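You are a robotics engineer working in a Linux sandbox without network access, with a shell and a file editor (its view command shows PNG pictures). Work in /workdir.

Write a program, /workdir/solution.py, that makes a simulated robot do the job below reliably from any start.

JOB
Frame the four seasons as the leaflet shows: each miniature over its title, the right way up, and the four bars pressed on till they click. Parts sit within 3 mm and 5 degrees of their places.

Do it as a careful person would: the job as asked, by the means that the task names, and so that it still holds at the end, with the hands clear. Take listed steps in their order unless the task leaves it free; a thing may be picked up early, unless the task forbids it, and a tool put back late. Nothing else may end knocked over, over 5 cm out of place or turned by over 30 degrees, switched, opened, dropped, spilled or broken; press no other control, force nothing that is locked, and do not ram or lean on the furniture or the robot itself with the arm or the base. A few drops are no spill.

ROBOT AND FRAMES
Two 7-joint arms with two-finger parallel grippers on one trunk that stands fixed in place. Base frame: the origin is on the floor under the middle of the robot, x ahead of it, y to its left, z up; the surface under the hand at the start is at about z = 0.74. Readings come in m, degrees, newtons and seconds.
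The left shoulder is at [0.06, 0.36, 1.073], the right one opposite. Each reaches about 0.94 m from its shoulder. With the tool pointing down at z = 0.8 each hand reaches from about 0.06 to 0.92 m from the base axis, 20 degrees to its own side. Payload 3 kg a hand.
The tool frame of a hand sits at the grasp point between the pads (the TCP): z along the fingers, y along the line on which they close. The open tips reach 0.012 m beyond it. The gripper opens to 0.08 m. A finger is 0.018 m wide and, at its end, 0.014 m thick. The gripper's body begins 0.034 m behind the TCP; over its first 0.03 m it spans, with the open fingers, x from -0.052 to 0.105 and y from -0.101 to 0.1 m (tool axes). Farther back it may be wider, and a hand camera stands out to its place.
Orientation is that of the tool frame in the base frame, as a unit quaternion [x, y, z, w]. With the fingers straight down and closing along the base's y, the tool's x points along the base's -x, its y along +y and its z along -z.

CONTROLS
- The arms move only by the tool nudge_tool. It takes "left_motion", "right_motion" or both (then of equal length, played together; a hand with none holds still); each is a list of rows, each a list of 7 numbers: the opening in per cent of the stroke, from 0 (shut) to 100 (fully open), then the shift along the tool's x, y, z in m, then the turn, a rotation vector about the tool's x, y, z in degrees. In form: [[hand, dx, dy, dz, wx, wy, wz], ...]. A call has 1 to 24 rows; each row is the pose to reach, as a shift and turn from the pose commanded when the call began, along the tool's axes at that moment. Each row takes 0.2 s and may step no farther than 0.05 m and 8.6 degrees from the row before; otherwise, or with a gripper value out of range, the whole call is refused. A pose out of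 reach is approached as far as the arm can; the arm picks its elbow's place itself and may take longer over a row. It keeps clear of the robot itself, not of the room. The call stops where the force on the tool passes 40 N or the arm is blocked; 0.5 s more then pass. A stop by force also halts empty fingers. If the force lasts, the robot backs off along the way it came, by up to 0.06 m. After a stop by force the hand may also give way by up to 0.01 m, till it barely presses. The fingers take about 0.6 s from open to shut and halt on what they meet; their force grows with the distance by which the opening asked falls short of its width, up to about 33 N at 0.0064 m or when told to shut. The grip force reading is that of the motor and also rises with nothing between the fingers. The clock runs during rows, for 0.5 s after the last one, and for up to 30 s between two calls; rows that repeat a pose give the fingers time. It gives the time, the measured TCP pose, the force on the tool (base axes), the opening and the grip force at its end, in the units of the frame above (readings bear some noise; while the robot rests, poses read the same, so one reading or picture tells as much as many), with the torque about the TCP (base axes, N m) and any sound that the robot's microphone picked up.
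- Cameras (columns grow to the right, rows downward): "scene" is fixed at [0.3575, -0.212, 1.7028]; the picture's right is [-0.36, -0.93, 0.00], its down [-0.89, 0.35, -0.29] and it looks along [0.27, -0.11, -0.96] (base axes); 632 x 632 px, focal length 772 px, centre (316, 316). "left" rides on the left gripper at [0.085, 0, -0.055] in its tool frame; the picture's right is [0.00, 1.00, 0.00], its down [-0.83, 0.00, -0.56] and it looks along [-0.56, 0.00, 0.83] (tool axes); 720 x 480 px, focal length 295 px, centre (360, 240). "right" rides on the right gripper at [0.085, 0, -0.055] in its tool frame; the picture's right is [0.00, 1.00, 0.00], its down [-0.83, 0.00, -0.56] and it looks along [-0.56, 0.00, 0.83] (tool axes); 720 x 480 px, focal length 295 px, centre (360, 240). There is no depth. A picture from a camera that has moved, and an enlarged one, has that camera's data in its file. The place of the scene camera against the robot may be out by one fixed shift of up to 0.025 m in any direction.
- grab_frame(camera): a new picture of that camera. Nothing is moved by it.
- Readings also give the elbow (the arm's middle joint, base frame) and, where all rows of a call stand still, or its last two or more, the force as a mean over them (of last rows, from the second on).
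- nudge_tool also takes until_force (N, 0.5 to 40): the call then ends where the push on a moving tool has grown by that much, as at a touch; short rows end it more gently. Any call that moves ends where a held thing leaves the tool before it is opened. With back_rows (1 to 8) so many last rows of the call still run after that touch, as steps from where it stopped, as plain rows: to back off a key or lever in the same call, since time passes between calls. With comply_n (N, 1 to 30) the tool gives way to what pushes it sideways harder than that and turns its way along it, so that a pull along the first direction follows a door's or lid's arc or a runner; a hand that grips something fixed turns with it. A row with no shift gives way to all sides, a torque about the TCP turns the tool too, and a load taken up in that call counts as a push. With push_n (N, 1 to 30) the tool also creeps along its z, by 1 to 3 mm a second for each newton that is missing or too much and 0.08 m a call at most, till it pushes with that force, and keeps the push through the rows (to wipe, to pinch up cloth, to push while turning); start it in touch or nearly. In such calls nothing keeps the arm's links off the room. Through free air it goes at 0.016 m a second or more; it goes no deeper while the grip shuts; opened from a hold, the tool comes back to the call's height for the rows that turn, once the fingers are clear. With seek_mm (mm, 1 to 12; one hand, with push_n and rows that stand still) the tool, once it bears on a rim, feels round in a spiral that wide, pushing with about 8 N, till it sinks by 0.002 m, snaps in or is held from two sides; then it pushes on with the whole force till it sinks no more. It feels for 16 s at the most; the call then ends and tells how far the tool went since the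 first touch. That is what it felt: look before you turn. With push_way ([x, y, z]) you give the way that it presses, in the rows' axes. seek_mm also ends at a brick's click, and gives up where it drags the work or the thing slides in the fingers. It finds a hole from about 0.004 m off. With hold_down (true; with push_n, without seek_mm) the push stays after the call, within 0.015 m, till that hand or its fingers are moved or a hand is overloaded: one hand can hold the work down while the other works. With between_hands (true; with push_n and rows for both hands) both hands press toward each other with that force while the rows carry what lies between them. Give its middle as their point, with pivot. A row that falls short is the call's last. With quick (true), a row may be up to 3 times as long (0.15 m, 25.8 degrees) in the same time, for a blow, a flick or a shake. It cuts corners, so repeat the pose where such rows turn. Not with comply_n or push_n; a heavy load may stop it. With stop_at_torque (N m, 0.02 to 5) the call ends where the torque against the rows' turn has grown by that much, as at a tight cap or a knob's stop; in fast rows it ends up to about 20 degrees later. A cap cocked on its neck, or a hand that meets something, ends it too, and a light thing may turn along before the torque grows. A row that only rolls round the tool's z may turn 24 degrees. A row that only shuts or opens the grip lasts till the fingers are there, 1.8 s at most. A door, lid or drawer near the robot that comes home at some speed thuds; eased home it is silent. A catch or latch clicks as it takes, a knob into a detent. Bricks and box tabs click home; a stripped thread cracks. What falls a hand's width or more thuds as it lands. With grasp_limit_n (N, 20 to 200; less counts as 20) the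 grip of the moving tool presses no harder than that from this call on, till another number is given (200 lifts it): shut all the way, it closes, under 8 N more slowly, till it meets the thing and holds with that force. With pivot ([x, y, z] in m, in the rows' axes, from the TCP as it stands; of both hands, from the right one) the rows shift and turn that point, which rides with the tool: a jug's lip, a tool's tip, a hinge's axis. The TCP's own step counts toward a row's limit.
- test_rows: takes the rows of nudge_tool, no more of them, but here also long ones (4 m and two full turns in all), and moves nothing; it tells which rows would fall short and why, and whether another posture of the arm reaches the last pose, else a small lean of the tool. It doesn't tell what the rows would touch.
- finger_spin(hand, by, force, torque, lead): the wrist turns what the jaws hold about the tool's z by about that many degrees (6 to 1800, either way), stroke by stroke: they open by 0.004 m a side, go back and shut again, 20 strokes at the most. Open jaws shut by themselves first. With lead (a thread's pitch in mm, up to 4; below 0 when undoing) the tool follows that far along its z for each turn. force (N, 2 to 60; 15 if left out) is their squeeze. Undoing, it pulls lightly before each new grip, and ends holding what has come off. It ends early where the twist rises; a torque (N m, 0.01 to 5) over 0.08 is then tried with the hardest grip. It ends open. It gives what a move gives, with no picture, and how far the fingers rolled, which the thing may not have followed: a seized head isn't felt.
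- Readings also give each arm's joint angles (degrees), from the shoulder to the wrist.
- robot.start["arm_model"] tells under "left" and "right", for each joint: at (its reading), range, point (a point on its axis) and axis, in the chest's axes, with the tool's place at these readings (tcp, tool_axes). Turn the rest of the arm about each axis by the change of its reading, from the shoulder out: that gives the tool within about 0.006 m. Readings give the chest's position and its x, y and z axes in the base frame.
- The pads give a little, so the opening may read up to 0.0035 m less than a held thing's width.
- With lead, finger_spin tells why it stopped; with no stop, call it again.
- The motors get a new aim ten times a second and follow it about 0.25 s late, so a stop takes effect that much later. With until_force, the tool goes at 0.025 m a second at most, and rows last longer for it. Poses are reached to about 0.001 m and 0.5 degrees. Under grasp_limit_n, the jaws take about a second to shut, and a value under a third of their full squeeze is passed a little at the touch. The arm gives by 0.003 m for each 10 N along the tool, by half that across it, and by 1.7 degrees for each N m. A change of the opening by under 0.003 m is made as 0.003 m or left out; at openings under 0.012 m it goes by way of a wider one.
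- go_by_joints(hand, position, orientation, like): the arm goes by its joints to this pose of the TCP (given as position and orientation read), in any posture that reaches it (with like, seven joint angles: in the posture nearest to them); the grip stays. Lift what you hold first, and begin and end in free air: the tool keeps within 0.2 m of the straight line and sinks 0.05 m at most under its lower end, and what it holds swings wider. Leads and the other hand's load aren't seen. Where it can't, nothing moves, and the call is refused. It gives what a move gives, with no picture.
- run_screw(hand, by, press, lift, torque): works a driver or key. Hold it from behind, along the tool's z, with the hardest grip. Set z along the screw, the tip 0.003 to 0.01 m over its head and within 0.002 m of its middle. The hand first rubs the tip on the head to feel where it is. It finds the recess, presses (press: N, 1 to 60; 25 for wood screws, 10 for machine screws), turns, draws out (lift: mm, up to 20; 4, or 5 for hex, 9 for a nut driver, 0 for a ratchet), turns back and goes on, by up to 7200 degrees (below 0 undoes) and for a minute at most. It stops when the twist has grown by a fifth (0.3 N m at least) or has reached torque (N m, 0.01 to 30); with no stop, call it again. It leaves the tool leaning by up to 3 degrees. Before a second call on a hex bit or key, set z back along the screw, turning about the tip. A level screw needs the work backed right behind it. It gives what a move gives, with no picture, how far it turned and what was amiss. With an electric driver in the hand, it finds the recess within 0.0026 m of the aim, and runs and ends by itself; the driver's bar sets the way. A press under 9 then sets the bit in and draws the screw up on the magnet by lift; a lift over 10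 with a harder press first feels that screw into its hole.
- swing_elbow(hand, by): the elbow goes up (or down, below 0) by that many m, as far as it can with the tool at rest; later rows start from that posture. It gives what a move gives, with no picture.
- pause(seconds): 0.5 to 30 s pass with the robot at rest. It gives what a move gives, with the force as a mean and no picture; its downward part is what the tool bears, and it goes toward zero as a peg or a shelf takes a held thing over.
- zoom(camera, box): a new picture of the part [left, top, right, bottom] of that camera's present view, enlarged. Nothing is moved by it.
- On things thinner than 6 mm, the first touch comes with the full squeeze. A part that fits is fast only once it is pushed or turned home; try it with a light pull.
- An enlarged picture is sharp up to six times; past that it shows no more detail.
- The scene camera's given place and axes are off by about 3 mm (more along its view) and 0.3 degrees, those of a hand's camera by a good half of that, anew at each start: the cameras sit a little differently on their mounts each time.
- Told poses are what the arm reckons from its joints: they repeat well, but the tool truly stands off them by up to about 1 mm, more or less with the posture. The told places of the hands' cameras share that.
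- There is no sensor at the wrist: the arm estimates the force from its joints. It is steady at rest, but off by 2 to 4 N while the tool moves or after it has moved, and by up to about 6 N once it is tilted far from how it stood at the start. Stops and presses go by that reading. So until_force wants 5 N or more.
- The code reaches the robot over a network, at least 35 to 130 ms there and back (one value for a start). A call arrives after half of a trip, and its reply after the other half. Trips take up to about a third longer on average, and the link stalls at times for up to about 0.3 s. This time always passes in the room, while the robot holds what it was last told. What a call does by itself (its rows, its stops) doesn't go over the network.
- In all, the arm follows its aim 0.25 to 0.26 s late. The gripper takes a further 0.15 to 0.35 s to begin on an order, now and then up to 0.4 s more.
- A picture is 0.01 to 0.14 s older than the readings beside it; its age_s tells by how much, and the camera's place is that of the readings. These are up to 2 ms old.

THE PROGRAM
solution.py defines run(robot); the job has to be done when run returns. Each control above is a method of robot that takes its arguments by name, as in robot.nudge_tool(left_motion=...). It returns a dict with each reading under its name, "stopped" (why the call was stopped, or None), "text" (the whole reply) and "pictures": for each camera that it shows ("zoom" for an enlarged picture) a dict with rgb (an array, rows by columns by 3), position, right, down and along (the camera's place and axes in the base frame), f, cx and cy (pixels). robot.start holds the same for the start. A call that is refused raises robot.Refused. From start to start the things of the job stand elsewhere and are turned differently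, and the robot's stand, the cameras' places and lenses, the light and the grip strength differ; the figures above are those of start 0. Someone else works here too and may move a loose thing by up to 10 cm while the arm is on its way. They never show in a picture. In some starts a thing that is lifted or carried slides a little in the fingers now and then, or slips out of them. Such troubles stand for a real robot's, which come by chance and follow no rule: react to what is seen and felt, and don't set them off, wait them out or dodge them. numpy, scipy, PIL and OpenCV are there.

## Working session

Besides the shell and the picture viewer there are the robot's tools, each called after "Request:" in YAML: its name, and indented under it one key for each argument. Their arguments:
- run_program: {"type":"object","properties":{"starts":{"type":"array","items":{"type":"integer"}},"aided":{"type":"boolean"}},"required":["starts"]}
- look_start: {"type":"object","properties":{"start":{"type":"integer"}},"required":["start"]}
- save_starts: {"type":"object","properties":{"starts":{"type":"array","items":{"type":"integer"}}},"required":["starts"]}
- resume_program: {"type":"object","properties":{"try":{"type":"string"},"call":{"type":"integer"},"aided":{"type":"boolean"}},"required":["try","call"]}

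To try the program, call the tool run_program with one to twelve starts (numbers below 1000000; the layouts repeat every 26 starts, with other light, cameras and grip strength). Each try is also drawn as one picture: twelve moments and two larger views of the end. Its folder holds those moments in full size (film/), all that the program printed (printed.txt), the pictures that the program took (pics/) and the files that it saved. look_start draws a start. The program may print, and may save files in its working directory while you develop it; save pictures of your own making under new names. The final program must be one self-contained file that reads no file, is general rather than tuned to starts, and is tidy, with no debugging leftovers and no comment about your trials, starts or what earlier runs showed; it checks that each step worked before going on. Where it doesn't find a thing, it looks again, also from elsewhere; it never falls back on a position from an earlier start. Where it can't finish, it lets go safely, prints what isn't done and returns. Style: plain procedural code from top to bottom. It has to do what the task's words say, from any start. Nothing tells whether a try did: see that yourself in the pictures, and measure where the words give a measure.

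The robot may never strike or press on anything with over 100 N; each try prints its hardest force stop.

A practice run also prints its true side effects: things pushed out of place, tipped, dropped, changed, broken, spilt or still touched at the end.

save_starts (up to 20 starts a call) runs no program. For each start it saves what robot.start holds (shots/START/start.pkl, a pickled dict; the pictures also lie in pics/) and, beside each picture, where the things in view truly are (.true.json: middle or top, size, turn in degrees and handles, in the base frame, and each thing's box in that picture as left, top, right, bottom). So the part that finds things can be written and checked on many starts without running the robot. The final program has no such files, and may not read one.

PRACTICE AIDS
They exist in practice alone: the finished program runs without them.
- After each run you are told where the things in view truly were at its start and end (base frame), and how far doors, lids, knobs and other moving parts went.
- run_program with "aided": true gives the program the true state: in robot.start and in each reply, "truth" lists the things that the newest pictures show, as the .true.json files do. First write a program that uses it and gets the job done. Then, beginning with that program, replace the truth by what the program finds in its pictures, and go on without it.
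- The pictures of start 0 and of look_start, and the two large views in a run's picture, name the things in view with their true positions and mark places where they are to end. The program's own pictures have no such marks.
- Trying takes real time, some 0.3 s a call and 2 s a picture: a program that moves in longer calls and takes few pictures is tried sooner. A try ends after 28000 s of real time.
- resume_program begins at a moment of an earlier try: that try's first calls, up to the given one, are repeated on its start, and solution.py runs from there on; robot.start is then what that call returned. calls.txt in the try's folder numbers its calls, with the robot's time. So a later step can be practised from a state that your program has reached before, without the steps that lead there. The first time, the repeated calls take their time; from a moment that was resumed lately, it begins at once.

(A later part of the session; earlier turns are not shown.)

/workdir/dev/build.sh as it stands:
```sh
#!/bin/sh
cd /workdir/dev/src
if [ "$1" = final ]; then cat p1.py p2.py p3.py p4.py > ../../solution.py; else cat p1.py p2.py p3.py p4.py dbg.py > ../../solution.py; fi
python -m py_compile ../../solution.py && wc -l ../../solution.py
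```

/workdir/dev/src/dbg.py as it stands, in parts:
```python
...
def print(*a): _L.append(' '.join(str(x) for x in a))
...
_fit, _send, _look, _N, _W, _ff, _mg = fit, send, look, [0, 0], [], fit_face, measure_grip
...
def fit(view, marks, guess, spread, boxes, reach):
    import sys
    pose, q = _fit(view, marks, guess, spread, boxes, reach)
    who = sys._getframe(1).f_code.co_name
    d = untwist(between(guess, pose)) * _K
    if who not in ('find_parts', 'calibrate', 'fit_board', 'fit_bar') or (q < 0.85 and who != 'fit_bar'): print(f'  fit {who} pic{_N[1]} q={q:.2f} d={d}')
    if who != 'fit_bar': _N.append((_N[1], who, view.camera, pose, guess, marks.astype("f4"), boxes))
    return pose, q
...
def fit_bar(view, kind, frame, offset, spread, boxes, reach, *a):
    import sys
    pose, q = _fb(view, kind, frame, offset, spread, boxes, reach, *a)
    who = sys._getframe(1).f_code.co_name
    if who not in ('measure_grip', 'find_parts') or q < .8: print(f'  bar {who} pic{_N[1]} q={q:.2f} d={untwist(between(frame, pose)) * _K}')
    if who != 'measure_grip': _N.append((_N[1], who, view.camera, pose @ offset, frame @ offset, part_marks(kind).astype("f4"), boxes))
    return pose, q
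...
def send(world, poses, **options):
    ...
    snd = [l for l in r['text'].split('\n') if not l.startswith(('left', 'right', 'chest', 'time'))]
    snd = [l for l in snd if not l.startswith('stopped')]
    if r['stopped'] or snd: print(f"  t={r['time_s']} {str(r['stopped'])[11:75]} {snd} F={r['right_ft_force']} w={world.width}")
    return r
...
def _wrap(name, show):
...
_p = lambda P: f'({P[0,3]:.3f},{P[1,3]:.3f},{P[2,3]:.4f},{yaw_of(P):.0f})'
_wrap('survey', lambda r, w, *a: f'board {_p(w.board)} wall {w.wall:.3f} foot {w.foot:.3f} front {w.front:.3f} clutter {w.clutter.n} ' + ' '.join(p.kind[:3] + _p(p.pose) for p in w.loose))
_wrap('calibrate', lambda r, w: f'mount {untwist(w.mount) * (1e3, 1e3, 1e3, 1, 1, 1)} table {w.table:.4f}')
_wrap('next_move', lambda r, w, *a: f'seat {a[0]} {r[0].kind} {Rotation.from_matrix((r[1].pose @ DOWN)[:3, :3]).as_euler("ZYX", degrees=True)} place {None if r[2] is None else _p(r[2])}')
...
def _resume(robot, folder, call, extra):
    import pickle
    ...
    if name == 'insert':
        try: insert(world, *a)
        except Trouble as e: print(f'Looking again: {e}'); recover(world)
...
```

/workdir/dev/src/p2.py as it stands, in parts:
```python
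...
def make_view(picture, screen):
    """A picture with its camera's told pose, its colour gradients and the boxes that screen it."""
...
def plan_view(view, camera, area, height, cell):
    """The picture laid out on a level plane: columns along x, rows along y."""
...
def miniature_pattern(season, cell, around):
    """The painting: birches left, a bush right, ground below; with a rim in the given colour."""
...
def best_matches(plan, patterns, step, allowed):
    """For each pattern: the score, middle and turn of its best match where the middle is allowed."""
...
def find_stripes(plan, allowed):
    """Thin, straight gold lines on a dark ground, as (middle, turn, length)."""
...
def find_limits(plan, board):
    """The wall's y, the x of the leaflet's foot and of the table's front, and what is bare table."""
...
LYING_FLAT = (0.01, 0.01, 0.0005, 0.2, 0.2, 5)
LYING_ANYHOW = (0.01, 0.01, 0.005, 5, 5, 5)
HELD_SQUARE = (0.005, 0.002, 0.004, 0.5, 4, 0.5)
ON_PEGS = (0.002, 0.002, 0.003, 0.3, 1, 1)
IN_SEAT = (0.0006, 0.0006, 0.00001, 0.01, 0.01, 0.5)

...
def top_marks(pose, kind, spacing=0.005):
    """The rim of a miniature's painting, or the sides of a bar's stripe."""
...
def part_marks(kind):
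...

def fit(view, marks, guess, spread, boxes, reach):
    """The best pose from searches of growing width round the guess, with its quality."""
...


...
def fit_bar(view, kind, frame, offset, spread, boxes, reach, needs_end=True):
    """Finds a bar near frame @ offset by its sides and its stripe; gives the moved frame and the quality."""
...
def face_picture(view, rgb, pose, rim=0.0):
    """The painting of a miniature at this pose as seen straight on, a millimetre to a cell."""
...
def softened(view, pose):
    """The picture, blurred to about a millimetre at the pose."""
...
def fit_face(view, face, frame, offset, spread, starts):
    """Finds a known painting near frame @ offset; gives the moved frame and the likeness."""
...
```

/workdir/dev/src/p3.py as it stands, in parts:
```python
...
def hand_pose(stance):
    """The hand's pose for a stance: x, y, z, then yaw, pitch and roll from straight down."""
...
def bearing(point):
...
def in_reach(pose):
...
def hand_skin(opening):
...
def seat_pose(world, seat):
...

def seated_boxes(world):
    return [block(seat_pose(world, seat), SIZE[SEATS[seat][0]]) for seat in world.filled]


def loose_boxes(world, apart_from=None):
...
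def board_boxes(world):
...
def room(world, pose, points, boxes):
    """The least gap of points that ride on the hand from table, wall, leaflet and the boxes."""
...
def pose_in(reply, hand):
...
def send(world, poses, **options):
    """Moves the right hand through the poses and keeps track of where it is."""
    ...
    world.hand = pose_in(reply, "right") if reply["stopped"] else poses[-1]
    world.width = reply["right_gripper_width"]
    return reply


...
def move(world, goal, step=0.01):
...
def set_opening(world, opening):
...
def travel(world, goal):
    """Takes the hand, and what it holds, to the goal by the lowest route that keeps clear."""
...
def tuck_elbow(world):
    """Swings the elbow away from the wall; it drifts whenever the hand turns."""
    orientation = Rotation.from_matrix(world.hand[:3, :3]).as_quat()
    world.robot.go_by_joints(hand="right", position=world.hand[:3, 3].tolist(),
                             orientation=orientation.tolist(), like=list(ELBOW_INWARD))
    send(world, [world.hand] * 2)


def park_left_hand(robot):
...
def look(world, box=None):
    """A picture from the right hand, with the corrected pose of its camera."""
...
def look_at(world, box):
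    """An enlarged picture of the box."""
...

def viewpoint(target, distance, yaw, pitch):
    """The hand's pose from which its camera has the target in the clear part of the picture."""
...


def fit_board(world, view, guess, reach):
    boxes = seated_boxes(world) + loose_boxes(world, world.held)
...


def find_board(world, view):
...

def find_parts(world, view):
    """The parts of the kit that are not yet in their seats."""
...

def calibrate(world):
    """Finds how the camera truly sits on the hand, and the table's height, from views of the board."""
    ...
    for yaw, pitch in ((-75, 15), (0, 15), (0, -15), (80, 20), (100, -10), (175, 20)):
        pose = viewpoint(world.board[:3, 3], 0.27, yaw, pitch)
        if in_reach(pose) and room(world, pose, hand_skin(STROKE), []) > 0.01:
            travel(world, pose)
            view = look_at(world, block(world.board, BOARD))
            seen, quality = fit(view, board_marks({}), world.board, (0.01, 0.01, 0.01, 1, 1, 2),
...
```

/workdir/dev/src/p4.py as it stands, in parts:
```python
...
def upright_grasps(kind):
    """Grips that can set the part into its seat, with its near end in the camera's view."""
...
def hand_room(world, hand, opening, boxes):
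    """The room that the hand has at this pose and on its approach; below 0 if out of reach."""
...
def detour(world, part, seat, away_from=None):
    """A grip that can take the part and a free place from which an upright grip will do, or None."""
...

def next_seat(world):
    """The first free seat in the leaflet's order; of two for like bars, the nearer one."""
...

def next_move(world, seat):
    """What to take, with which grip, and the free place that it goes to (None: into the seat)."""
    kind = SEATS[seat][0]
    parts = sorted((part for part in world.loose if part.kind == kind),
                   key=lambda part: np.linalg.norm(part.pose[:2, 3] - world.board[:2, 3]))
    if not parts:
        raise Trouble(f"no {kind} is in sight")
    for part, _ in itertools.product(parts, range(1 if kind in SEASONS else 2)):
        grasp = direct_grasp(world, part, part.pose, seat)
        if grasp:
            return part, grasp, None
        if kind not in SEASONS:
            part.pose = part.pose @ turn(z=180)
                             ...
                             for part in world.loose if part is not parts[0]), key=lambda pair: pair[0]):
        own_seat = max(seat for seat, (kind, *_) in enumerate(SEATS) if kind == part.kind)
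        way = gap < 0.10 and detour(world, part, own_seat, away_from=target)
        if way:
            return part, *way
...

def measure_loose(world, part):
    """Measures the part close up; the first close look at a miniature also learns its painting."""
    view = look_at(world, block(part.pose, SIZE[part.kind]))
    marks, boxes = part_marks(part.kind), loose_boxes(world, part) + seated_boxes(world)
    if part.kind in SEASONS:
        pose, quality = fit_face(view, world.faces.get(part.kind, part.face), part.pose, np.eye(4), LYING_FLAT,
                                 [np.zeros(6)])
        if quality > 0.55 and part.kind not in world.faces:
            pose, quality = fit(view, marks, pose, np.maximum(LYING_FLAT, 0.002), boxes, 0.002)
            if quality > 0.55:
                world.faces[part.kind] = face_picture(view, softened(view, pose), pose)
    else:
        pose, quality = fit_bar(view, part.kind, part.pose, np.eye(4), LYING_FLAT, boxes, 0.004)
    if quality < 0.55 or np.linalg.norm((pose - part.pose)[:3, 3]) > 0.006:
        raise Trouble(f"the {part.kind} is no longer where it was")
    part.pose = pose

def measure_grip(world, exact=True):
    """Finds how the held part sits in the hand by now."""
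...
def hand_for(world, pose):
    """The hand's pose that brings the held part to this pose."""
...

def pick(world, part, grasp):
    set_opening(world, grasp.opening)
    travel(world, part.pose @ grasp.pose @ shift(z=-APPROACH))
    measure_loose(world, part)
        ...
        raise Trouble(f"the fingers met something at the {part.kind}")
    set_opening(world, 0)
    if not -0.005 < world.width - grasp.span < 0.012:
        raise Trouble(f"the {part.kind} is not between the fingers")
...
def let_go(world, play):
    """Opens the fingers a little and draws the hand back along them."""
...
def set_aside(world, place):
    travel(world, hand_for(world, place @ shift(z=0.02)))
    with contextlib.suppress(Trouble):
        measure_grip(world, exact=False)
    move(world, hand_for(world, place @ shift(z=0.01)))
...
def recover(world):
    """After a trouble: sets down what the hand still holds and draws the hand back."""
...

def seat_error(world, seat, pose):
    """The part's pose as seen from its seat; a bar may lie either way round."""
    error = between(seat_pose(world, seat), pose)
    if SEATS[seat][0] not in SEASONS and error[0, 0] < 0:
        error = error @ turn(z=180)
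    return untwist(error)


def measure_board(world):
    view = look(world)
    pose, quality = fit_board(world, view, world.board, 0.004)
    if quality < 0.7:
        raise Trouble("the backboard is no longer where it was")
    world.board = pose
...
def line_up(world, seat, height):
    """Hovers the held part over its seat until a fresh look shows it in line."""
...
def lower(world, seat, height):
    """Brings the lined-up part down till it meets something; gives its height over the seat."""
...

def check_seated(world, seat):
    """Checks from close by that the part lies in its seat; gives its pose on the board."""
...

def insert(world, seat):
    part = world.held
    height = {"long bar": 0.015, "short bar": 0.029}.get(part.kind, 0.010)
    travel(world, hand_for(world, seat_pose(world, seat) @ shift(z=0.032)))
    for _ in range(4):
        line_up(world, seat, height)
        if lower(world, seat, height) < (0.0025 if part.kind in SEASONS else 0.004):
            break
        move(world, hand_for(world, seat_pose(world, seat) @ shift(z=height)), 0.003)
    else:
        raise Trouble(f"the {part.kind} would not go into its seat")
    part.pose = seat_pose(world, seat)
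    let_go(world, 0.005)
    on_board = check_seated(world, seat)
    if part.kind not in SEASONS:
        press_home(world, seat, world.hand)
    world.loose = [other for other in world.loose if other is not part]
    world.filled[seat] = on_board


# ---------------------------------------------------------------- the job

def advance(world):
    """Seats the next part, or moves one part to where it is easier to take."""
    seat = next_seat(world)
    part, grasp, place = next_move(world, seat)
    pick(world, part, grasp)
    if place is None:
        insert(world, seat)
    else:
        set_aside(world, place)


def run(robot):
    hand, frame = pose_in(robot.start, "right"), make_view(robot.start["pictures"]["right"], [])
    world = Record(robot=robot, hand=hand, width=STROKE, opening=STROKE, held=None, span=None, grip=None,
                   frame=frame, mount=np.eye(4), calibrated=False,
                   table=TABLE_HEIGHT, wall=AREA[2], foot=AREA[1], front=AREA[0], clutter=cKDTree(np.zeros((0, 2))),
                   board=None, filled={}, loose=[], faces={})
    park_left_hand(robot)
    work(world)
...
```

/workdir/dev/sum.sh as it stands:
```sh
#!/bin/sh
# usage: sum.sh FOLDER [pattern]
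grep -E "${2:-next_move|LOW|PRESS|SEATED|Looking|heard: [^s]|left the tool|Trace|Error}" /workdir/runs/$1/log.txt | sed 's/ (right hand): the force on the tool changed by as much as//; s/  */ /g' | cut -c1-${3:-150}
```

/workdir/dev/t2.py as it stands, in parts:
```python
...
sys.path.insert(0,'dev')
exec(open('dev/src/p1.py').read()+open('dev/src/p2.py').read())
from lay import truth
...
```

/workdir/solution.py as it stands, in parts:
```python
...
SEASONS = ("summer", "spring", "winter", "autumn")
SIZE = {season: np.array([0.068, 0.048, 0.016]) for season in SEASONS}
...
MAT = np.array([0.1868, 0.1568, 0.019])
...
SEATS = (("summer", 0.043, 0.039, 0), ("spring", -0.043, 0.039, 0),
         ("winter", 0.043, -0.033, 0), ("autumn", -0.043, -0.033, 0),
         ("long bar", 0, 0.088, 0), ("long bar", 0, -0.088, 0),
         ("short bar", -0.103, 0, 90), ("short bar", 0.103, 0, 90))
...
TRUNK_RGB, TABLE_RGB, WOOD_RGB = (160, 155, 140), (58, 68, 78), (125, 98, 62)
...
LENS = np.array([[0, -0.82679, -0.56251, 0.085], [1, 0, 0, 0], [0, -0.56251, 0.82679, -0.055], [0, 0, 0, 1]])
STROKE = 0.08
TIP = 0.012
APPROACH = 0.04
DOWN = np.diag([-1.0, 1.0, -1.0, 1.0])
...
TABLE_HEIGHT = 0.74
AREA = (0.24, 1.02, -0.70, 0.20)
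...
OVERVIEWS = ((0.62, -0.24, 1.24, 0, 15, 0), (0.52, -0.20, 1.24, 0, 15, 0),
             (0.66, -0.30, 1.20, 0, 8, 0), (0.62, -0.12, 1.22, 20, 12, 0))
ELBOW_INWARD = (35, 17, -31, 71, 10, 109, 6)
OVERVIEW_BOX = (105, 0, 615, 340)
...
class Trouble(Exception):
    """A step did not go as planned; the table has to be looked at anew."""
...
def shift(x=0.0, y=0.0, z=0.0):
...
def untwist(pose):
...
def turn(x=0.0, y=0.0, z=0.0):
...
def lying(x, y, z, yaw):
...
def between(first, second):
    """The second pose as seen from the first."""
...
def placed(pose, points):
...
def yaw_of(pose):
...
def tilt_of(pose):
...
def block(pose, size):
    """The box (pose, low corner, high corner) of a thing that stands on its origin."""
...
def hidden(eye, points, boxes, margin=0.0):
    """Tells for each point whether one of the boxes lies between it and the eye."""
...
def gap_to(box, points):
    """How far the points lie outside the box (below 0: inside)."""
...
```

```bash
cd /workdir; cp dev/src/p*.py dev/ 2>/dev/null; rm dev/p[1-4].py; dev/sum.sh 020_start12 "LOW|PRESS|SEATED"; echo; dev/sum.sh 020_start0 "LOW|PRESS|SEATED|40 N|snap|passed"
```

```text
 LOW [ 0.3 0.12 0.5 -0.04 -0.06 0.1 ]
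SEATED [ 0.37 -0.36 0.08 -1.03 0.07 0.16]
 LOW [ 0.5 -0.48 0.46 -0.05 -0.39 0.28]
SEATED [-0.47 -0.57 0.92 -0.79 0.92 0.2 ]
 LOW [-0.7 0.06 4.24 -0.09 0.24 0.1 ]
 LOW [ 0.4 -0.09 1.95 -0.13 0.34 -0.37]
SEATED [ 1.1 0.02 -1.29 -0.17 0.36 -0.18]
 LOW [ 0.47 -0.26 0.32 0.05 -0.22 0.11]
SEATED [ 0.2 0.06 -0.04 -0.58 0.44 -0.03]
 LOW [ 0.67 -0.87 1.23 -0.72 -0.21 0.16]
SEATED [ 0.97 -0.3 1.16 -0.09 -0.82 0.15]
 PRESS False [-0.59 0.57 1.5 ]
 PRESS True [0.31 0.07 0.4 ]
 LOW [ 0.54 0.19 0.95 -0.3 0.32 0.19]
SEATED [ 0.72 0.27 -0.11 -0.05 -0.63 0.13]
 PRESS False [-0.82 0.77 0.87]
 PRESS True [-0.52 0.77 -0.33]
 LOW [ 2.46 -1.25 14.78 -0.21 -6.43 0.4 ]
 LOW [ 0.02 -0.79 0.33 -0.01 -0.51 -0.07]
SEATED [-0.21 -0.48 1.15 -0.02 0.21 -0.05]
 PRESS True [-0.89 0.9 0.94]
 LOW [ 0.27 -0.28 -0.01 0.45 -0.52 -0.04]
SEATED [ 0.15 0.03 0.23 -0.02 -0.24 -0.11]
 PRESS True [0.45 0.78 0.27]

 LOW [-0.05 0.81 0.4 -0.12 0.01 -0.05]
SEATED [-0.08 0.77 -0.28 -0.39 0.15 -0.45]
 LOW [-0.24 0.11 0.32 -0.19 0.05 -0.1 ]
SEATED [-0.68 -0.45 -0.14 -0.08 0.27 -0.05]
 LOW [-0.06 0.24 0.17 0.11 -0.16 -0. ]
SEATED [ 1.08 0.38 0.79 -0.22 -0.9 0.15]
 LOW [ 0.02 -0.24 0.51 0.01 -0.08 0.01]
SEATED [-0.69 -0.25 -0.62 -0.08 0.24 0.05]
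 LOW [-0.29 0.34 0.89 0.13 0.43 -0.07]
SEATED [ 0.01 0.26 1.59 0.01 0.52 -0.09]
 t=376.3 row 18 ['heard: snap'] F=[-0.8, 0.6, 2.6] w=0.0
 PRESS True [-0.43 -0.7 -0.38]
 t=402.6 row 1 (right hand): the force on the tool passed its limit at 40 ['stops so far: 1, the hardest at 40 N'] F=[-1.3, 1.1, 1.4] w=0.0174
 t=404.6 ['stops so far: 1, the hardest at 40 N'] F=[0.0, 0.1, -1.2] w=0.0174
 t=408.2 ['stops so far: 1, the hardest at 40 N'] F=[-3.2, 1.8, 1.9] w=0.0174
 t=410.1 ['stops so far: 1, the hardest at 40 N'] F=[-1.6, 1.3, 0.7] w=0.0174
 t=412.3 row 8 ['stops so far: 1, the hardest at 40 N'] F=[-1.8, 1.2, 0.6] w=0.0174
 t=414.3 ['stops so far: 1, the hardest at 40 N'] F=[-1.9, 1.0, 0.9] w=0.0294
 t=416.7 ['stops so far: 1, the hardest at 40 N'] F=[-2.6, 0.9, -0.2] w=0.0294
 t=418.9 ['stops so far: 1, the hardest at 40 N'] F=[-2.8, 0.9, -0.2] w=0.08
 t=423.6 ['stops so far: 1, the hardest at 40 N'] F=[-2.7, 2.8, 0.6] w=0.08
 t=425.6 ['stops so far: 1, the hardest at 40 N'] F=[-2.4, 2.8, 0.4] w=0.08
 t=430.8 ['stops so far: 1, the hardest at 40 N'] F=[-3.0, 2.0, 1.2] w=0.0282
 t=435.5 ['stops so far: 1, the hardest at 40 N'] F=[-1.2, 0.5, 2.0] w=0.0282
 t=437.7 ['stops so far: 1, the hardest at 40 N'] F=[-0.3, 0.5, 1.4] w=0.0282
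 t=440.5 ['stops so far: 1, the hardest at 40 N'] F=[1.1, 0.2, -0.8] w=0.0282
 t=442.1 ['stops so far: 1, the hardest at 40 N'] F=[1.2, 0.3, -1.0] w=0.0173
 t=444.0 ['stops so far: 1, the hardest at 40 N'] F=[0.8, -0.4, -2.9] w=0.0173
 t=447.4 ['stops so far: 1, the hardest at 40 N'] F=[-0.4, 0.7, 1.1] w=0.0173
 t=450.3 ['stops so far: 1, the hardest at 40 N'] F=[0.2, 0.8, 0.7] w=0.0173
 t=452.4 ['stops so far: 1, the hardest at 40 N'] F=[0.6, 1.7, 0.6] w=0.0173
 t=455.2 row 11 ['stops so far: 1, the hardest at 40 N'] F=[0.9, 1.2, 2.2] w=0.0173
 LOW [-0.67 1.17 0.57 0.44 0.18 0.06]
 t=456.9 ['stops so far: 1, the hardest at 40 N'] F=[1.0, 1.4, 1.5] w=0.0222
 t=459.3 ['stops so far: 1, the hardest at 40 N'] F=[-2.4, 2.0, -1.3] w=0.0222
SEATED [-0.29 0.41 1.63 0.03 0.27 -0.02]
 t=461.4 ['stops so far: 1, the hardest at 40 N'] F=[-2.3, 2.0, -1.4] w=0.0
 t=463.8 ['stops so far: 1, the hardest at 40 N'] F=[-1.5, -0.9, 0.5] w=0.0
 t=468.2 row 19 ['heard: snap', 'stops so far: 1, the hardest at 40 N'] F=[-0.4, 0.9, 3.3] w=0.0
 PRESS True [ 0.82 -0.73 0.3 ]
 t=470.4 ['stops so far: 1, the hardest at 40 N'] F=[-1.1, 0.3, -0.6] w=0.0
 t=472.3 ['stops so far: 1, the hardest at 40 N'] F=[-1.2, 0.2, -0.5] w=0.0798
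 t=476.9 ['stops so far: 1, the hardest at 40 N'] F=[-1.1, 0.6, -1.5] w=0.0798
 t=478.7 ['stops so far: 1, the hardest at 40 N'] F=[-1.3, 0.8, -1.4] w=0.0798
 t=484.4 ['stops so far: 1, the hardest at 40 N'] F=[-1.4, 1.8, -0.5] w=0.0285
 t=488.6 ['stops so far: 1, the hardest at 40 N'] F=[-1.4, 1.8, 3.4] w=0.0285
 t=490.9 ['stops so far: 1, the hardest at 40 N'] F=[-1.9, 1.2, 3.0] w=0.0285
 t=493.7 ['stops so far: 1, the hardest at 40 N'] F=[-1.2, 1.4, 3.3] w=0.0285
 t=495.5 ['stops so far: 1, the hardest at 40 N'] F=[0.0, 1.2, 2.3] w=0.0171
 t=497.4 ['stops so far: 1, the hardest at 40 N'] F=[0.0, -0.4, -2.2] w=0.0171
 t=502.2 ['stops so far: 1, the hardest at 40 N'] F=[-2.6, 0.3, 1.8] w=0.0171
 t=504.7 ['stops so far: 1, the hardest at 40 N'] F=[-1.7, 1.9, 1.6] w=0.0171
 t=508.9 row 18 ['stops so far: 1, the hardest at 40 N'] F=[-2.9, -0.2, 2.1] w=0.0171
 LOW [ 0.25 -0.27 1.01 -0.14 -0.37 0.08]
 t=510.8 ['stops so far: 1, the hardest at 40 N'] F=[-2.6, -0.6, 1.1] w=0.0221
 t=513.1 ['stops so far: 1, the hardest at 40 N'] F=[-1.9, -0.4, -0.1] w=0.0221
SEATED [-0.57 0.05 1.56 -0.03 0.73 -0.02]
 t=515.2 ['stops so far: 1, the hardest at 40 N'] F=[-1.9, -0.6, -0.3] w=0.0
 t=517.2 ['stops so far: 1, the hardest at 40 N'] F=[0.1, 1.0, 1.8] w=0.0
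 t=521.9 row 21 ['heard: snap', 'stops so far: 1, the hardest at 40 N'] F=[-1.6, 0.7, 5.6] w=0.0
 PRESS True [-0.2 -1.57 -0.54]
 t=524.3 ['stops so far: 1, the hardest at 40 N'] F=[-3.0, 3.1, -0.5] w=0.0
 t=526.5 ['stops so far: 1, the hardest at 40 N'] F=[-3.2, 3.2, -0.7] w=0.08
 t=530.5 ['stops so far: 1, the hardest at 40 N'] F=[-1.7, -0.1, 2.2] w=0.08
 t=532.3 ['stops so far: 1, the hardest at 40 N'] F=[-0.7, -0.6, 2.4] w=0.08
 t=537.5 ['stops so far: 1, the hardest at 40 N'] F=[-0.6, -0.6, 2.5] w=0.0278
 t=543.0 ['stops so far: 1, the hardest at 40 N'] F=[-0.7, -0.7, 1.7] w=0.0278
 t=545.4 ['stops so far: 1, the hardest at 40 N'] F=[-1.5, 0.5, 0.7] w=0.0278
 t=547.5 ['stops so far: 1, the hardest at 40 N'] F=[-0.2, 0.5, 1.5] w=0.0278
 t=550.3 ['stops so far: 1, the hardest at 40 N'] F=[-1.1, 0.7, 2.1] w=0.0278
 t=552.1 ['stops so far: 1, the hardest at 40 N'] F=[-1.0, 0.9, 2.1] w=0.0173
 t=554.0 ['stops so far: 1, the hardest at 40 N'] F=[-0.1, 0.8, -0.5] w=0.0171
 t=557.8 ['stops so far: 1, the hardest at 40 N'] F=[-2.2, 1.3, 2.5] w=0.0171
 t=560.0 ['stops so far: 1, the hardest at 40 N'] F=[-2.3, 0.1, 3.5] w=0.0171
 t=562.2 ['stops so far: 1, the hardest at 40 N'] F=[-1.2, 0.1, 1.9] w=0.0171
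 t=566.2 row 17 ['stops so far: 1, the hardest at 40 N'] F=[-1.2, 0.0, 2.4] w=0.0171
 LOW [-0.31 0.05 1.57 0.14 0.65 0.12]
 t=567.9 ['stops so far: 1, the hardest at 40 N'] F=[-1.2, 0.2, 1.6] w=0.0221
 t=570.3 ['stops so far: 1, the hardest at 40 N'] F=[-0.4, 2.2, -1.7] w=0.0221
SEATED [ 0.35 0.11 1.21 -0.02 0.08 0.02]
 t=572.4 ['stops so far: 1, the hardest at 40 N'] F=[-0.4, 2.3, -1.7] w=0.0
 t=574.6 ['stops so far: 1, the hardest at 40 N'] F=[1.6, -0.1, 2.0] w=0.0
 t=579.1 row 20 ['heard: snap', 'stops so far: 1, the hardest at 40 N'] F=[-0.4, -0.8, 4.1] w=0.0
 PRESS True [ 0.29 -1.26 0.13]
 t=581.3 ['stops so far: 1, the hardest at 40 N'] F=[-0.8, 2.6, -1.2] w=0.0
 t=583.6 ['stops so far: 1, the hardest at 40 N'] F=[-0.2, 1.5, 0.4] w=0.08
 t=589.0 ['stops so far: 1, the hardest at 40 N'] F=[0.0, 2.9, -0.6] w=0.08
 t=591.4 ['stops so far: 1, the hardest at 40 N'] F=[-1.9, 1.1, -0.5] w=0.08
 t=593.4 ['stops so far: 1, the hardest at 40 N'] F=[-3.2, 2.1, 1.3] w=0.08
```

View /workdir/runs/020_start0/film.png

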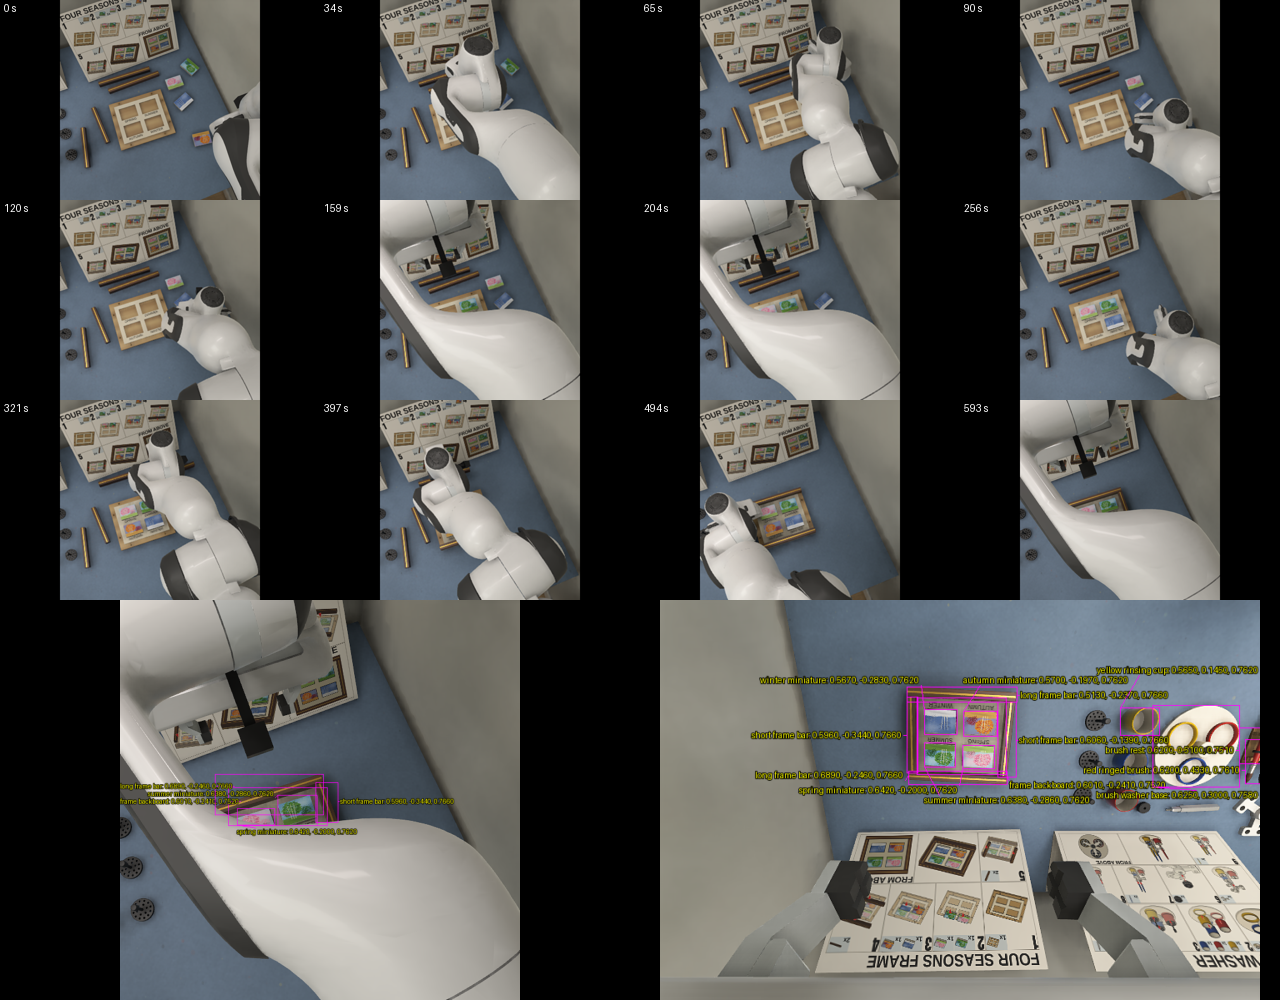

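```bash
cd /workdir; cp -r dev/src dev/src_v020; python - <<'EOF'
p='dev/src/p2.py'; s=open(p).read()
s=s.replace('''LYING_ANYHOW = (0.01, 0.01, 0.005, 5, 5, 5)
''','''PROPPED_MINIATURE = (0.02, 0.02, 0.02, 15, 15, 10)
PROPPED_BAR = (0.01, 0.01, 0.005, 0.3, 5, 5)
''')
s=s.replace("ON_PEGS = (0.002, 0.002, 0.003, 0.3, 1, 1)\n","")
open(p,'w').write(s)

p='dev/src/p3.py'; s=open(p).read()
s=s.replace('''    world.width = reply["right_gripper_width"]
''','''    world.width = reply["right_gripper_width"]
    world.clicked |= any(sound in reply["text"] for sound in ("snap", "click"))
''')
s=s.replace('''    world.robot.go_by_joints(hand="right", position=world.hand[:3, 3].tolist(),
                             orientation=orientation.tolist(), like=list(ELBOW_INWARD))
''','''    with contextlib.suppress(world.robot.Refused):
        world.robot.go_by_joints(hand="right", position=world.hand[:3, 3].tolist(),
                                 orientation=orientation.tolist(), like=list(ELBOW_INWARD))
''')
old=s[s.index("def viewpoint("):s.index("def fit_board(")]
new='''def go_to_see(world, target, distance, yaw, pitch):
    """Brings the target into the clear part of the picture; tells whether the hand could go there."""
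    pose = hand_pose([0, 0, 0, yaw, pitch, 0])
    pose[:3, 3] = target - pose[:3, :3] @ (LENS[:3, 3] + distance * np.array([-0.375, 0, 0.927]))
    possible = in_reach(pose) and room(world, pose, hand_skin(STROKE), []) > 0.01
    if possible:
        travel(world, pose)
    return possible


def fit_part(world, view, part, guesses, propped):
    """The part's pose near the best of the guesses, and the quality of the fit."""
    if part.kind in SEASONS:
        starts = [untwist(between(guesses[0], guess)) for guess in guesses]
        return fit_face(view, world.faces.get(part.kind, part.face), guesses[0], np.eye(4),
                        PROPPED_MINIATURE if propped else LYING_FLAT, starts)
    boxes = [] if propped else loose_boxes(world, part) + seated_boxes(world)
    return max((fit_bar(view, part.kind, guess, np.eye(4), PROPPED_BAR if propped else LYING_FLAT, boxes, 0.004)
                for guess in guesses), key=lambda result: result[1])


'''
s=s.replace(old,new)
old=s[s.index("def find_parts("):s.index("def calibrate(")]
new='''def missing(world, kind):
    """How many parts of this kind are neither seated nor known to lie loose."""
    free = sum(SEATS[seat][0] == kind for seat in range(len(SEATS)) if seat not in world.filled)
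    return free - sum(part.kind == kind for part in world.loose)


def sight_miniatures(world, view):
    """The best match for each missing miniature, as if it lay flat on the table."""
    patterns = {kind: cv2.resize(world.faces[kind], None, fx=0.4, fy=0.4, interpolation=cv2.INTER_AREA)
                if kind in world.faces else miniature_pattern(kind, 0.0025, TABLE_RGB)
                for kind in SEASONS if missing(world, kind)}
    plan = plan_view(view, view.camera, AREA, world.table + SIZE[SEASONS[0]][2], 0.0025)
    for kind, (score, middle, yaw) in best_matches(plan, patterns, 8, within_limits(world, plan)).items():
        part = Record(kind=kind, pose=lying(*middle[:2], world.table, yaw), face=None, propped=False)
        if kind in world.faces:
            pose, quality = fit_part(world, view, part, [part.pose], False)
            part.sure = quality > 0.7
        else:
            pose, quality = fit(view, part_marks(kind), part.pose, LYING_FLAT, [], 0.004)
            part.sure = score > 0.7 and quality > 0.3
        part.pose = lying(*pose[:2, 3], world.table, yaw_of(pose))
        part.face = face_picture(view, view.rgb, part.pose)
        if part.sure or kind in world.faces:
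            yield part


def sight_bars(world, view):
    """The stripes that may belong to loose bars, as if these lay flat on the table."""
    plan = plan_view(view, view.camera, AREA, world.table + SIZE["long bar"][2], 0.001)
    seated = [block(seat_pose(world, seat) @ shift(z=SIZE[SEATS[seat][0]][2]), SIZE[SEATS[seat][0]] * (1, 0.5, 0.01))
              for seat in world.filled if SEATS[seat][0] not in SEASONS]
    for middle, yaw, length in find_stripes(plan, within_limits(world, plan)):
        for kind in ("long bar", "short bar"):
            if -0.013 < length - SIZE[kind][0] < 0.025 and not hidden(view.camera[:3, 3], middle[None], seated)[0]:
                guess = lying(*middle[:2], world.table, yaw)
                pose, quality = fit_bar(view, kind, guess, np.eye(4), LYING_FLAT, [], 0.002)
                sure = quality > 0.6 and gap_to(block(world.board, MAT * (1.2, 1.24, 9)), middle) > 0
                pose = lying(*pose[:2, 3], world.table, yaw_of(pose)) if sure else guess
                yield Record(kind=kind, pose=pose, sure=sure, propped=False)


def raised_poses(part, eye):
    """Poses with raised ends in which the part looks from the eye much as it does lying flat."""
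    length, _, height = SIZE[part.kind]
    ends = placed(part.pose, [(-length / 2, 0, height), (length / 2, 0, height)])
    for lifts in itertools.product(np.arange(0, 0.04, 0.0075), repeat=2):
        first, last = ends + (eye - ends) * np.array(lifts)[:, None] / (eye - ends)[:, 2:]
        x, y, z = last - first
        top = shift(*(first + last) / 2) @ turn(z=np.degrees(np.arctan2(y, x)))
        for roll in (0, -15, 15) if part.kind in SEASONS else (0,):
            yield top @ turn(y=-np.degrees(np.arctan2(z, np.hypot(x, y)))) @ turn(x=roll) @ shift(z=-height)


def inspect(world, part, eye):
    """Looks closely at a part that may lie on top of something; tells whether it is there."""
    for yaw, pitch in itertools.product((90, -90, 0, 180), (15, 0, -15, -30)):
        if go_to_see(world, part.pose[:3, 3] + (0, 0, 0.03), 0.19, yaw_of(part.pose) + yaw, pitch):
            pose, quality = fit_part(world, look(world), part, list(raised_poses(part, eye)), True)
            if quality > 0.7:
                part.propped = pose[2, 3] > world.table + 0.004 or tilt_of(pose) > 4
                part.pose = pose if part.propped else lying(*pose[:2, 3], world.table, yaw_of(pose))
                return True
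            break
    return part.sure


def survey(world, overview, suspect=None):
    """Finds the board, the loose parts, the limits of the table and what else stands on it.

    Doubtful parts, and those of the suspect kind, get a second look from close by.
    """
    set_opening(world, STROKE)
    travel(world, hand_pose(overview))
    tuck_elbow(world)
    view = look(world, OVERVIEW_BOX)
    world.loose = []
    find_board(world, view)
    for seat, (kind, *_) in enumerate(SEATS):
        if kind in SEASONS and seat in world.filled:
            pose, quality = fit_face(view, world.faces[kind], seat_pose(world, seat), np.eye(4), LYING_FLAT,
                                     [np.zeros(6)])
            if quality < 0.6 or not lies_in_seat(world, seat, pose):
                del world.filled[seat]
    plan = plan_view(view, view.camera, AREA, world.table, 0.002)
    world.wall, world.foot, world.front, bare = find_limits(plan, world.board)
    sighted = [*sight_miniatures(world, view), *sight_bars(world, view)]
    for part in sorted(sighted, key=lambda part: not part.sure):
        if missing(world, part.kind):
            if part.sure and part.kind != suspect or inspect(world, part, view.camera[:3, 3]):
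                world.loose.append(part)
    points = plan.points[~bare & within_limits(world, plan, 0.01)]
    points = points[points[:, 0] > world.front + 0.01]
    known = hidden(view.camera[:3, 3], points, board_boxes(world) + loose_boxes(world), 0.008)
    world.clutter = cKDTree(points[~known, :2])


'''
s=s.replace(old,new)
s=s.replace('''        pose = viewpoint(world.board[:3, 3], 0.27, yaw, pitch)
        if in_reach(pose) and room(world, pose, hand_skin(STROKE), []) > 0.01:
            travel(world, pose)
''','''        if go_to_see(world, world.board[:3, 3], 0.27, bearing(world.board[:3, 3]) + yaw, pitch):
''')
s=s.replace('''def seated_boxes(world):''','''def seat_error(world, seat, pose):
    """The part's pose as seen from its seat; a bar may lie either way round."""
    error = between(seat_pose(world, seat), pose)
    if SEATS[seat][0] not in SEASONS and error[0, 0] < 0:
        error = error @ turn(z=180)
    return untwist(error)


def lies_in_seat(world, seat, pose):
    return (abs(seat_error(world, seat, pose)) < (0.0025, 0.0025, 0.0035, 3, 3, 3)).all()


def seated_boxes(world):''')
s=s.replace('''def missing(world, kind):''','''def within_limits(world, plan, margin=0.0):
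    """The cells of the plan that are seen and lie before the leaflet and the wall."""
    return plan.seen & (plan.points[..., 0] < world.foot - margin) & (plan.points[..., 1] > world.wall + margin)


def missing(world, kind):''')
open(p,'w').write(s)

p='dev/src/p4.py'; s=open(p).read()
old=s[s.index("def seat_error("):s.index("def measure_board(")]
s=s.replace(old,"")
old=s[s.index("def measure_loose("):s.index("def measure_grip(")]
new='''def measure_loose(world, part):
    """Measures the part close up; the first close look at a miniature also learns its painting."""
    view = look_at(world, block(part.pose, SIZE[part.kind]))
    pose, quality = fit_part(world, view, part, [part.pose], part.propped)
    if quality > 0.55 and part.kind in SEASONS and part.kind not in world.faces:
        pose, quality = fit(view, part_marks(part.kind), pose, np.maximum(LYING_FLAT, 0.002),
                            loose_boxes(world, part) + seated_boxes(world), 0.002)
        if quality > 0.55:
            world.faces[part.kind] = face_picture(view, softened(view, pose), pose)
    if quality < 0.55 or np.linalg.norm((pose - part.pose)[:3, 3]) > 0.008:
        raise Trouble(f"the {part.kind} is no longer where it was")
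    part.pose = pose


'''
s=s.replace(old,new)
s=s.replace('''def pick(world, part, grasp):
    set_opening''','''def pick(world, part, grasp):
    world.handled, world.clicked = part.kind, False
    set_opening''')
s=s.replace('''    set_opening(world, 0)
    if not -0.005''','''    set_opening(world, grasp.span + 0.001)
    set_opening(world, 0)
    if not -0.005''')
s=s.replace('''    kind = SEATS[seat][0]
    parts = sorted((part for part in world.loose if part.kind == kind),
                   key=lambda part: np.linalg.norm(part.pose[:2, 3] - world.board[:2, 3]))
    if not parts:
        raise Trouble(f"no {kind} is in sight")
''','''    kind = SEATS[seat][0]
    for part in world.loose:
        way = part.propped and detour(world, part, last_seat(part.kind))
        if way:
            return part, *way
    parts = sorted((part for part in world.loose if part.kind == kind),
                   key=lambda part: np.linalg.norm(part.pose[:2, 3] - world.board[:2, 3]))
    if not parts:
        raise Trouble(f"no {kind} is in sight")
''')
s=s.replace('''        own_seat = max(seat for seat, (kind, *_) in enumerate(SEATS) if kind == part.kind)
        way = gap < 0.10 and detour(world, part, own_seat, away_from=target)
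''','''        way = gap < 0.10 and detour(world, part, next_seat(world, part.kind), away_from=target)
''')
s=s.replace("last_seat(part.kind)","next_seat(world, part.kind)")
old=s[s.index("def next_seat("):s.index("def next_move(")]
new='''def next_seat(world, kind=None):
    """The first free seat (for this kind) in the leaflet's order; of two for like bars, the nearer one."""
    free = [seat for seat in range(len(SEATS)) if seat not in world.filled]
    return min((seat for seat in free if SEATS[seat][0] == (kind or SEATS[free[0]][0])),
               key=lambda seat: seat_pose(world, seat)[0, 3])


'''
s=s.replace(old,new)
old=s[s.index("def check_seated("):]
new='''def insert(world, seat):
    """Sets the held part into its window or onto its pegs and lets go of it."""
    part = world.held
    height = {"long bar": 0.015, "short bar": 0.029}.get(part.kind, 0.010)
    travel(world, hand_for(world, seat_pose(world, seat) @ shift(z=0.032)))
    for _ in range(4):
        line_up(world, seat, height)
        if lower(world, seat, height) < (0.0025 if part.kind in SEASONS else 0.004):
            part.pose = seat_pose(world, seat)
            return let_go(world, 0.005)
        move(world, hand_for(world, seat_pose(world, seat) @ shift(z=height)), 0.003)
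    raise Trouble(f"the {part.kind} would not go into its seat")


def hover(world, seat):
    """Brings the empty hand to where it would be after letting go of the part in this seat."""
    hands = [seat_pose(world, seat) @ grasp.pose for grasp in upright_grasps(SEATS[seat][0])]
    best = max(hands, key=lambda hand: min(hand_room(world, hand, 0.03, []), 0.01))
    travel(world, best @ shift(z=-APPROACH))


def press_home(world, seat):
    """Presses a bar that sits on its pegs with the shut fingertips, until it clicks."""
    top = seat_pose(world, seat) @ shift(z=SIZE[SEATS[seat][0]][2])
    hand = top @ turn(z=180 * round(yaw_of(between(top, world.hand @ DOWN)) / 180)) @ DOWN @ shift(z=-TIP)
    set_opening(world, 0)
    for force, along in ((32, 0), (36, 0), (36, 0.02), (36, -0.02)):
        if not world.clicked:
            move(world, hand @ shift(along, 0, -0.007))
            send(world, [world.hand @ shift(z=0.001 * row) for row in range(1, 25)], until_force=force)
            print('  PRESS', world.clicked, (world.hand - hand)[:3, 3] * 1e3)
            move(world, world.hand @ shift(z=-0.007))
    move(world, hand @ shift(z=-APPROACH))
    if not world.clicked:
        raise Trouble(f"the {SEATS[seat][0]} did not click")


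def finish(world, seat, part):
    """Checks from close by that the part lies in its seat, and presses a bar home."""
    view = measure_board(world)
    home = seat_pose(world, seat)
    pose, quality = fit_part(world, view, part, [home], True)
    print('SEATED', seat_error(world, seat, pose) * (1e3, 1e3, 1e3, 1, 1, 1))
    if quality < 0.6 or not lies_in_seat(world, seat, pose):
        raise Trouble(f"the {part.kind} does not lie right in its seat")
    if part.kind in SEASONS:
        home = fit(view, top_marks(shift(), part.kind, 0.003), home, IN_SEAT, [], 0.001)[0]
    else:
        press_home(world, seat)
    world.loose = [other for other in world.loose if other is not part]
    world.filled[seat] = between(world.board, home)


# ---------------------------------------------------------------- the job

def advance(world):
    """Seats the next part, or moves one part to where it is easier to take."""
    seat = next_seat(world)
    for part in world.loose:
        if part.kind == SEATS[seat][0] and lies_in_seat(world, seat, part.pose):
            hover(world, seat)
            return finish(world, seat, part)
    part, grasp, place = next_move(world, seat)
    pick(world, part, grasp)
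    if place is None:
        insert(world, seat)
        finish(world, seat, part)
    else:
        set_aside(world, place)


def work(world):
    """Looks and advances in turn, until all is seated or no more headway is made."""
    setbacks = 0
    for _ in range(45):
        try:
            survey(world, OVERVIEWS[setbacks // 2 % len(OVERVIEWS)], world.handled if setbacks else None)
            if len(world.filled) == len(SEATS) or setbacks > 7:
                return
            if world.calibrated:
                advance(world)
            else:
                calibrate(world)
            setbacks = 0
        except (Trouble, world.robot.Refused) as trouble:
            print(f"Looking again: {trouble}.")
            setbacks += 1
            recover(world)


def run(robot):
    world = Record(robot=robot, hand=pose_in(robot.start, "right"), width=STROKE, opening=STROKE,
                   held=None, span=None, grip=None, handled=None, clicked=False,
                   frame=make_view(robot.start["pictures"]["right"], []), mount=np.eye(4), calibrated=False,
                   table=TABLE_HEIGHT, wall=AREA[2], foot=AREA[1], front=AREA[0],
                   clutter=cKDTree(np.zeros((0, 2))), board=None, filled={}, loose=[], faces={})
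    park_left_hand(robot)
    work(world)
    undone = [kind for seat, (kind, *_) in enumerate(SEATS) if seat not in world.filled]
    print(f"Not done: {', '.join(undone)}." if undone else "The four seasons are framed.")
'''
s=s.replace(old,new)
s=s.replace("    with contextlib.suppress(Trouble):\n        set_opening(world, world.opening)","    with contextlib.suppress(Trouble, world.robot.Refused):\n        set_opening(world, world.opening)")
open(p,'w').write(s)

p='dev/src/dbg.py'; s=open(p).read()
s=s.replace("snd = [l for l in snd if not l.startswith('stopped')]","snd = [l for l in snd if not l.startswith('stop')]")
s=s.replace("    if r['stopped'] or snd:","    if 'passed its limit' in str(r['stopped']) or 'blocked' in str(r['stopped']) or any('snap' not in l for l in snd): import sys; print('! t', r['time_s'], sys._getframe(1).f_code.co_name, sys._getframe(2).f_code.co_name, str(r['stopped'])[:70], snd)\n    if r['stopped'] or snd:")
s=s.replace("    who = sys._getframe(1).f_code.co_name\n    if who != 'measure_grip' or q < .85:","    who = _who()\n    if who not in ('measure_grip', 'survey') or q < .85:")
s=s.replace("    who = sys._getframe(1).f_code.co_name\n    if who not in ('measure_grip', 'find_parts') or q < .8:","    who = _who()\n    if who not in ('measure_grip', 'sight_bars', 'inspect') or (q < .7 and who == 'sight_bars'):")
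s=s.replace("    if who != 'measure_grip': _N.append((_N[1], who, view.camera, pose @ offset, frame @ offset, part_marks(kind)","    if who not in ('measure_grip', 'inspect'): _N.append((_N[1], who, view.camera, pose @ offset, frame @ offset, part_marks(kind)")
s=s.replace("def fit(view,","""def _who():
    import sys
    f = sys._getframe(2)
    while f.f_code.co_name in ('fit_part', '<genexpr>'): f = f.f_back
    return f.f_code.co_name
def fit(view,""",1)
s=s.replace("if who not in ('find_parts', 'calibrate', 'fit_board', 'fit_bar') or (q < 0.85 and who != 'fit_bar')","if who not in ('sight_miniatures', 'calibrate', 'fit_board', 'fit_bar', 'finish') or (q < 0.75 and who != 'fit_bar')")
s=s.replace("_wrap('calibrate'","_wrap('inspect', lambda r, w, p, e: f'{p.kind} found {r} sure {p.sure} propped {p.propped} {_p(p.pose)} tilt {tilt_of(p.pose):.1f} pic{_N[1]}')\n_wrap('calibrate'")
s=s.replace("try: insert(world, *a)","try: part = world.held; insert(world, *a); finish(world, *a, part)")
open(p,'w').write(s)
EOF
grep -n "LYING_ANYHOW\|viewpoint\|find_parts" dev/src/*.py; dev/build.sh; python -m pyflakes solution.py 2>&1 | head
```

```text
1424 ../../solution.py
python3.13: No module named pyflakes
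```

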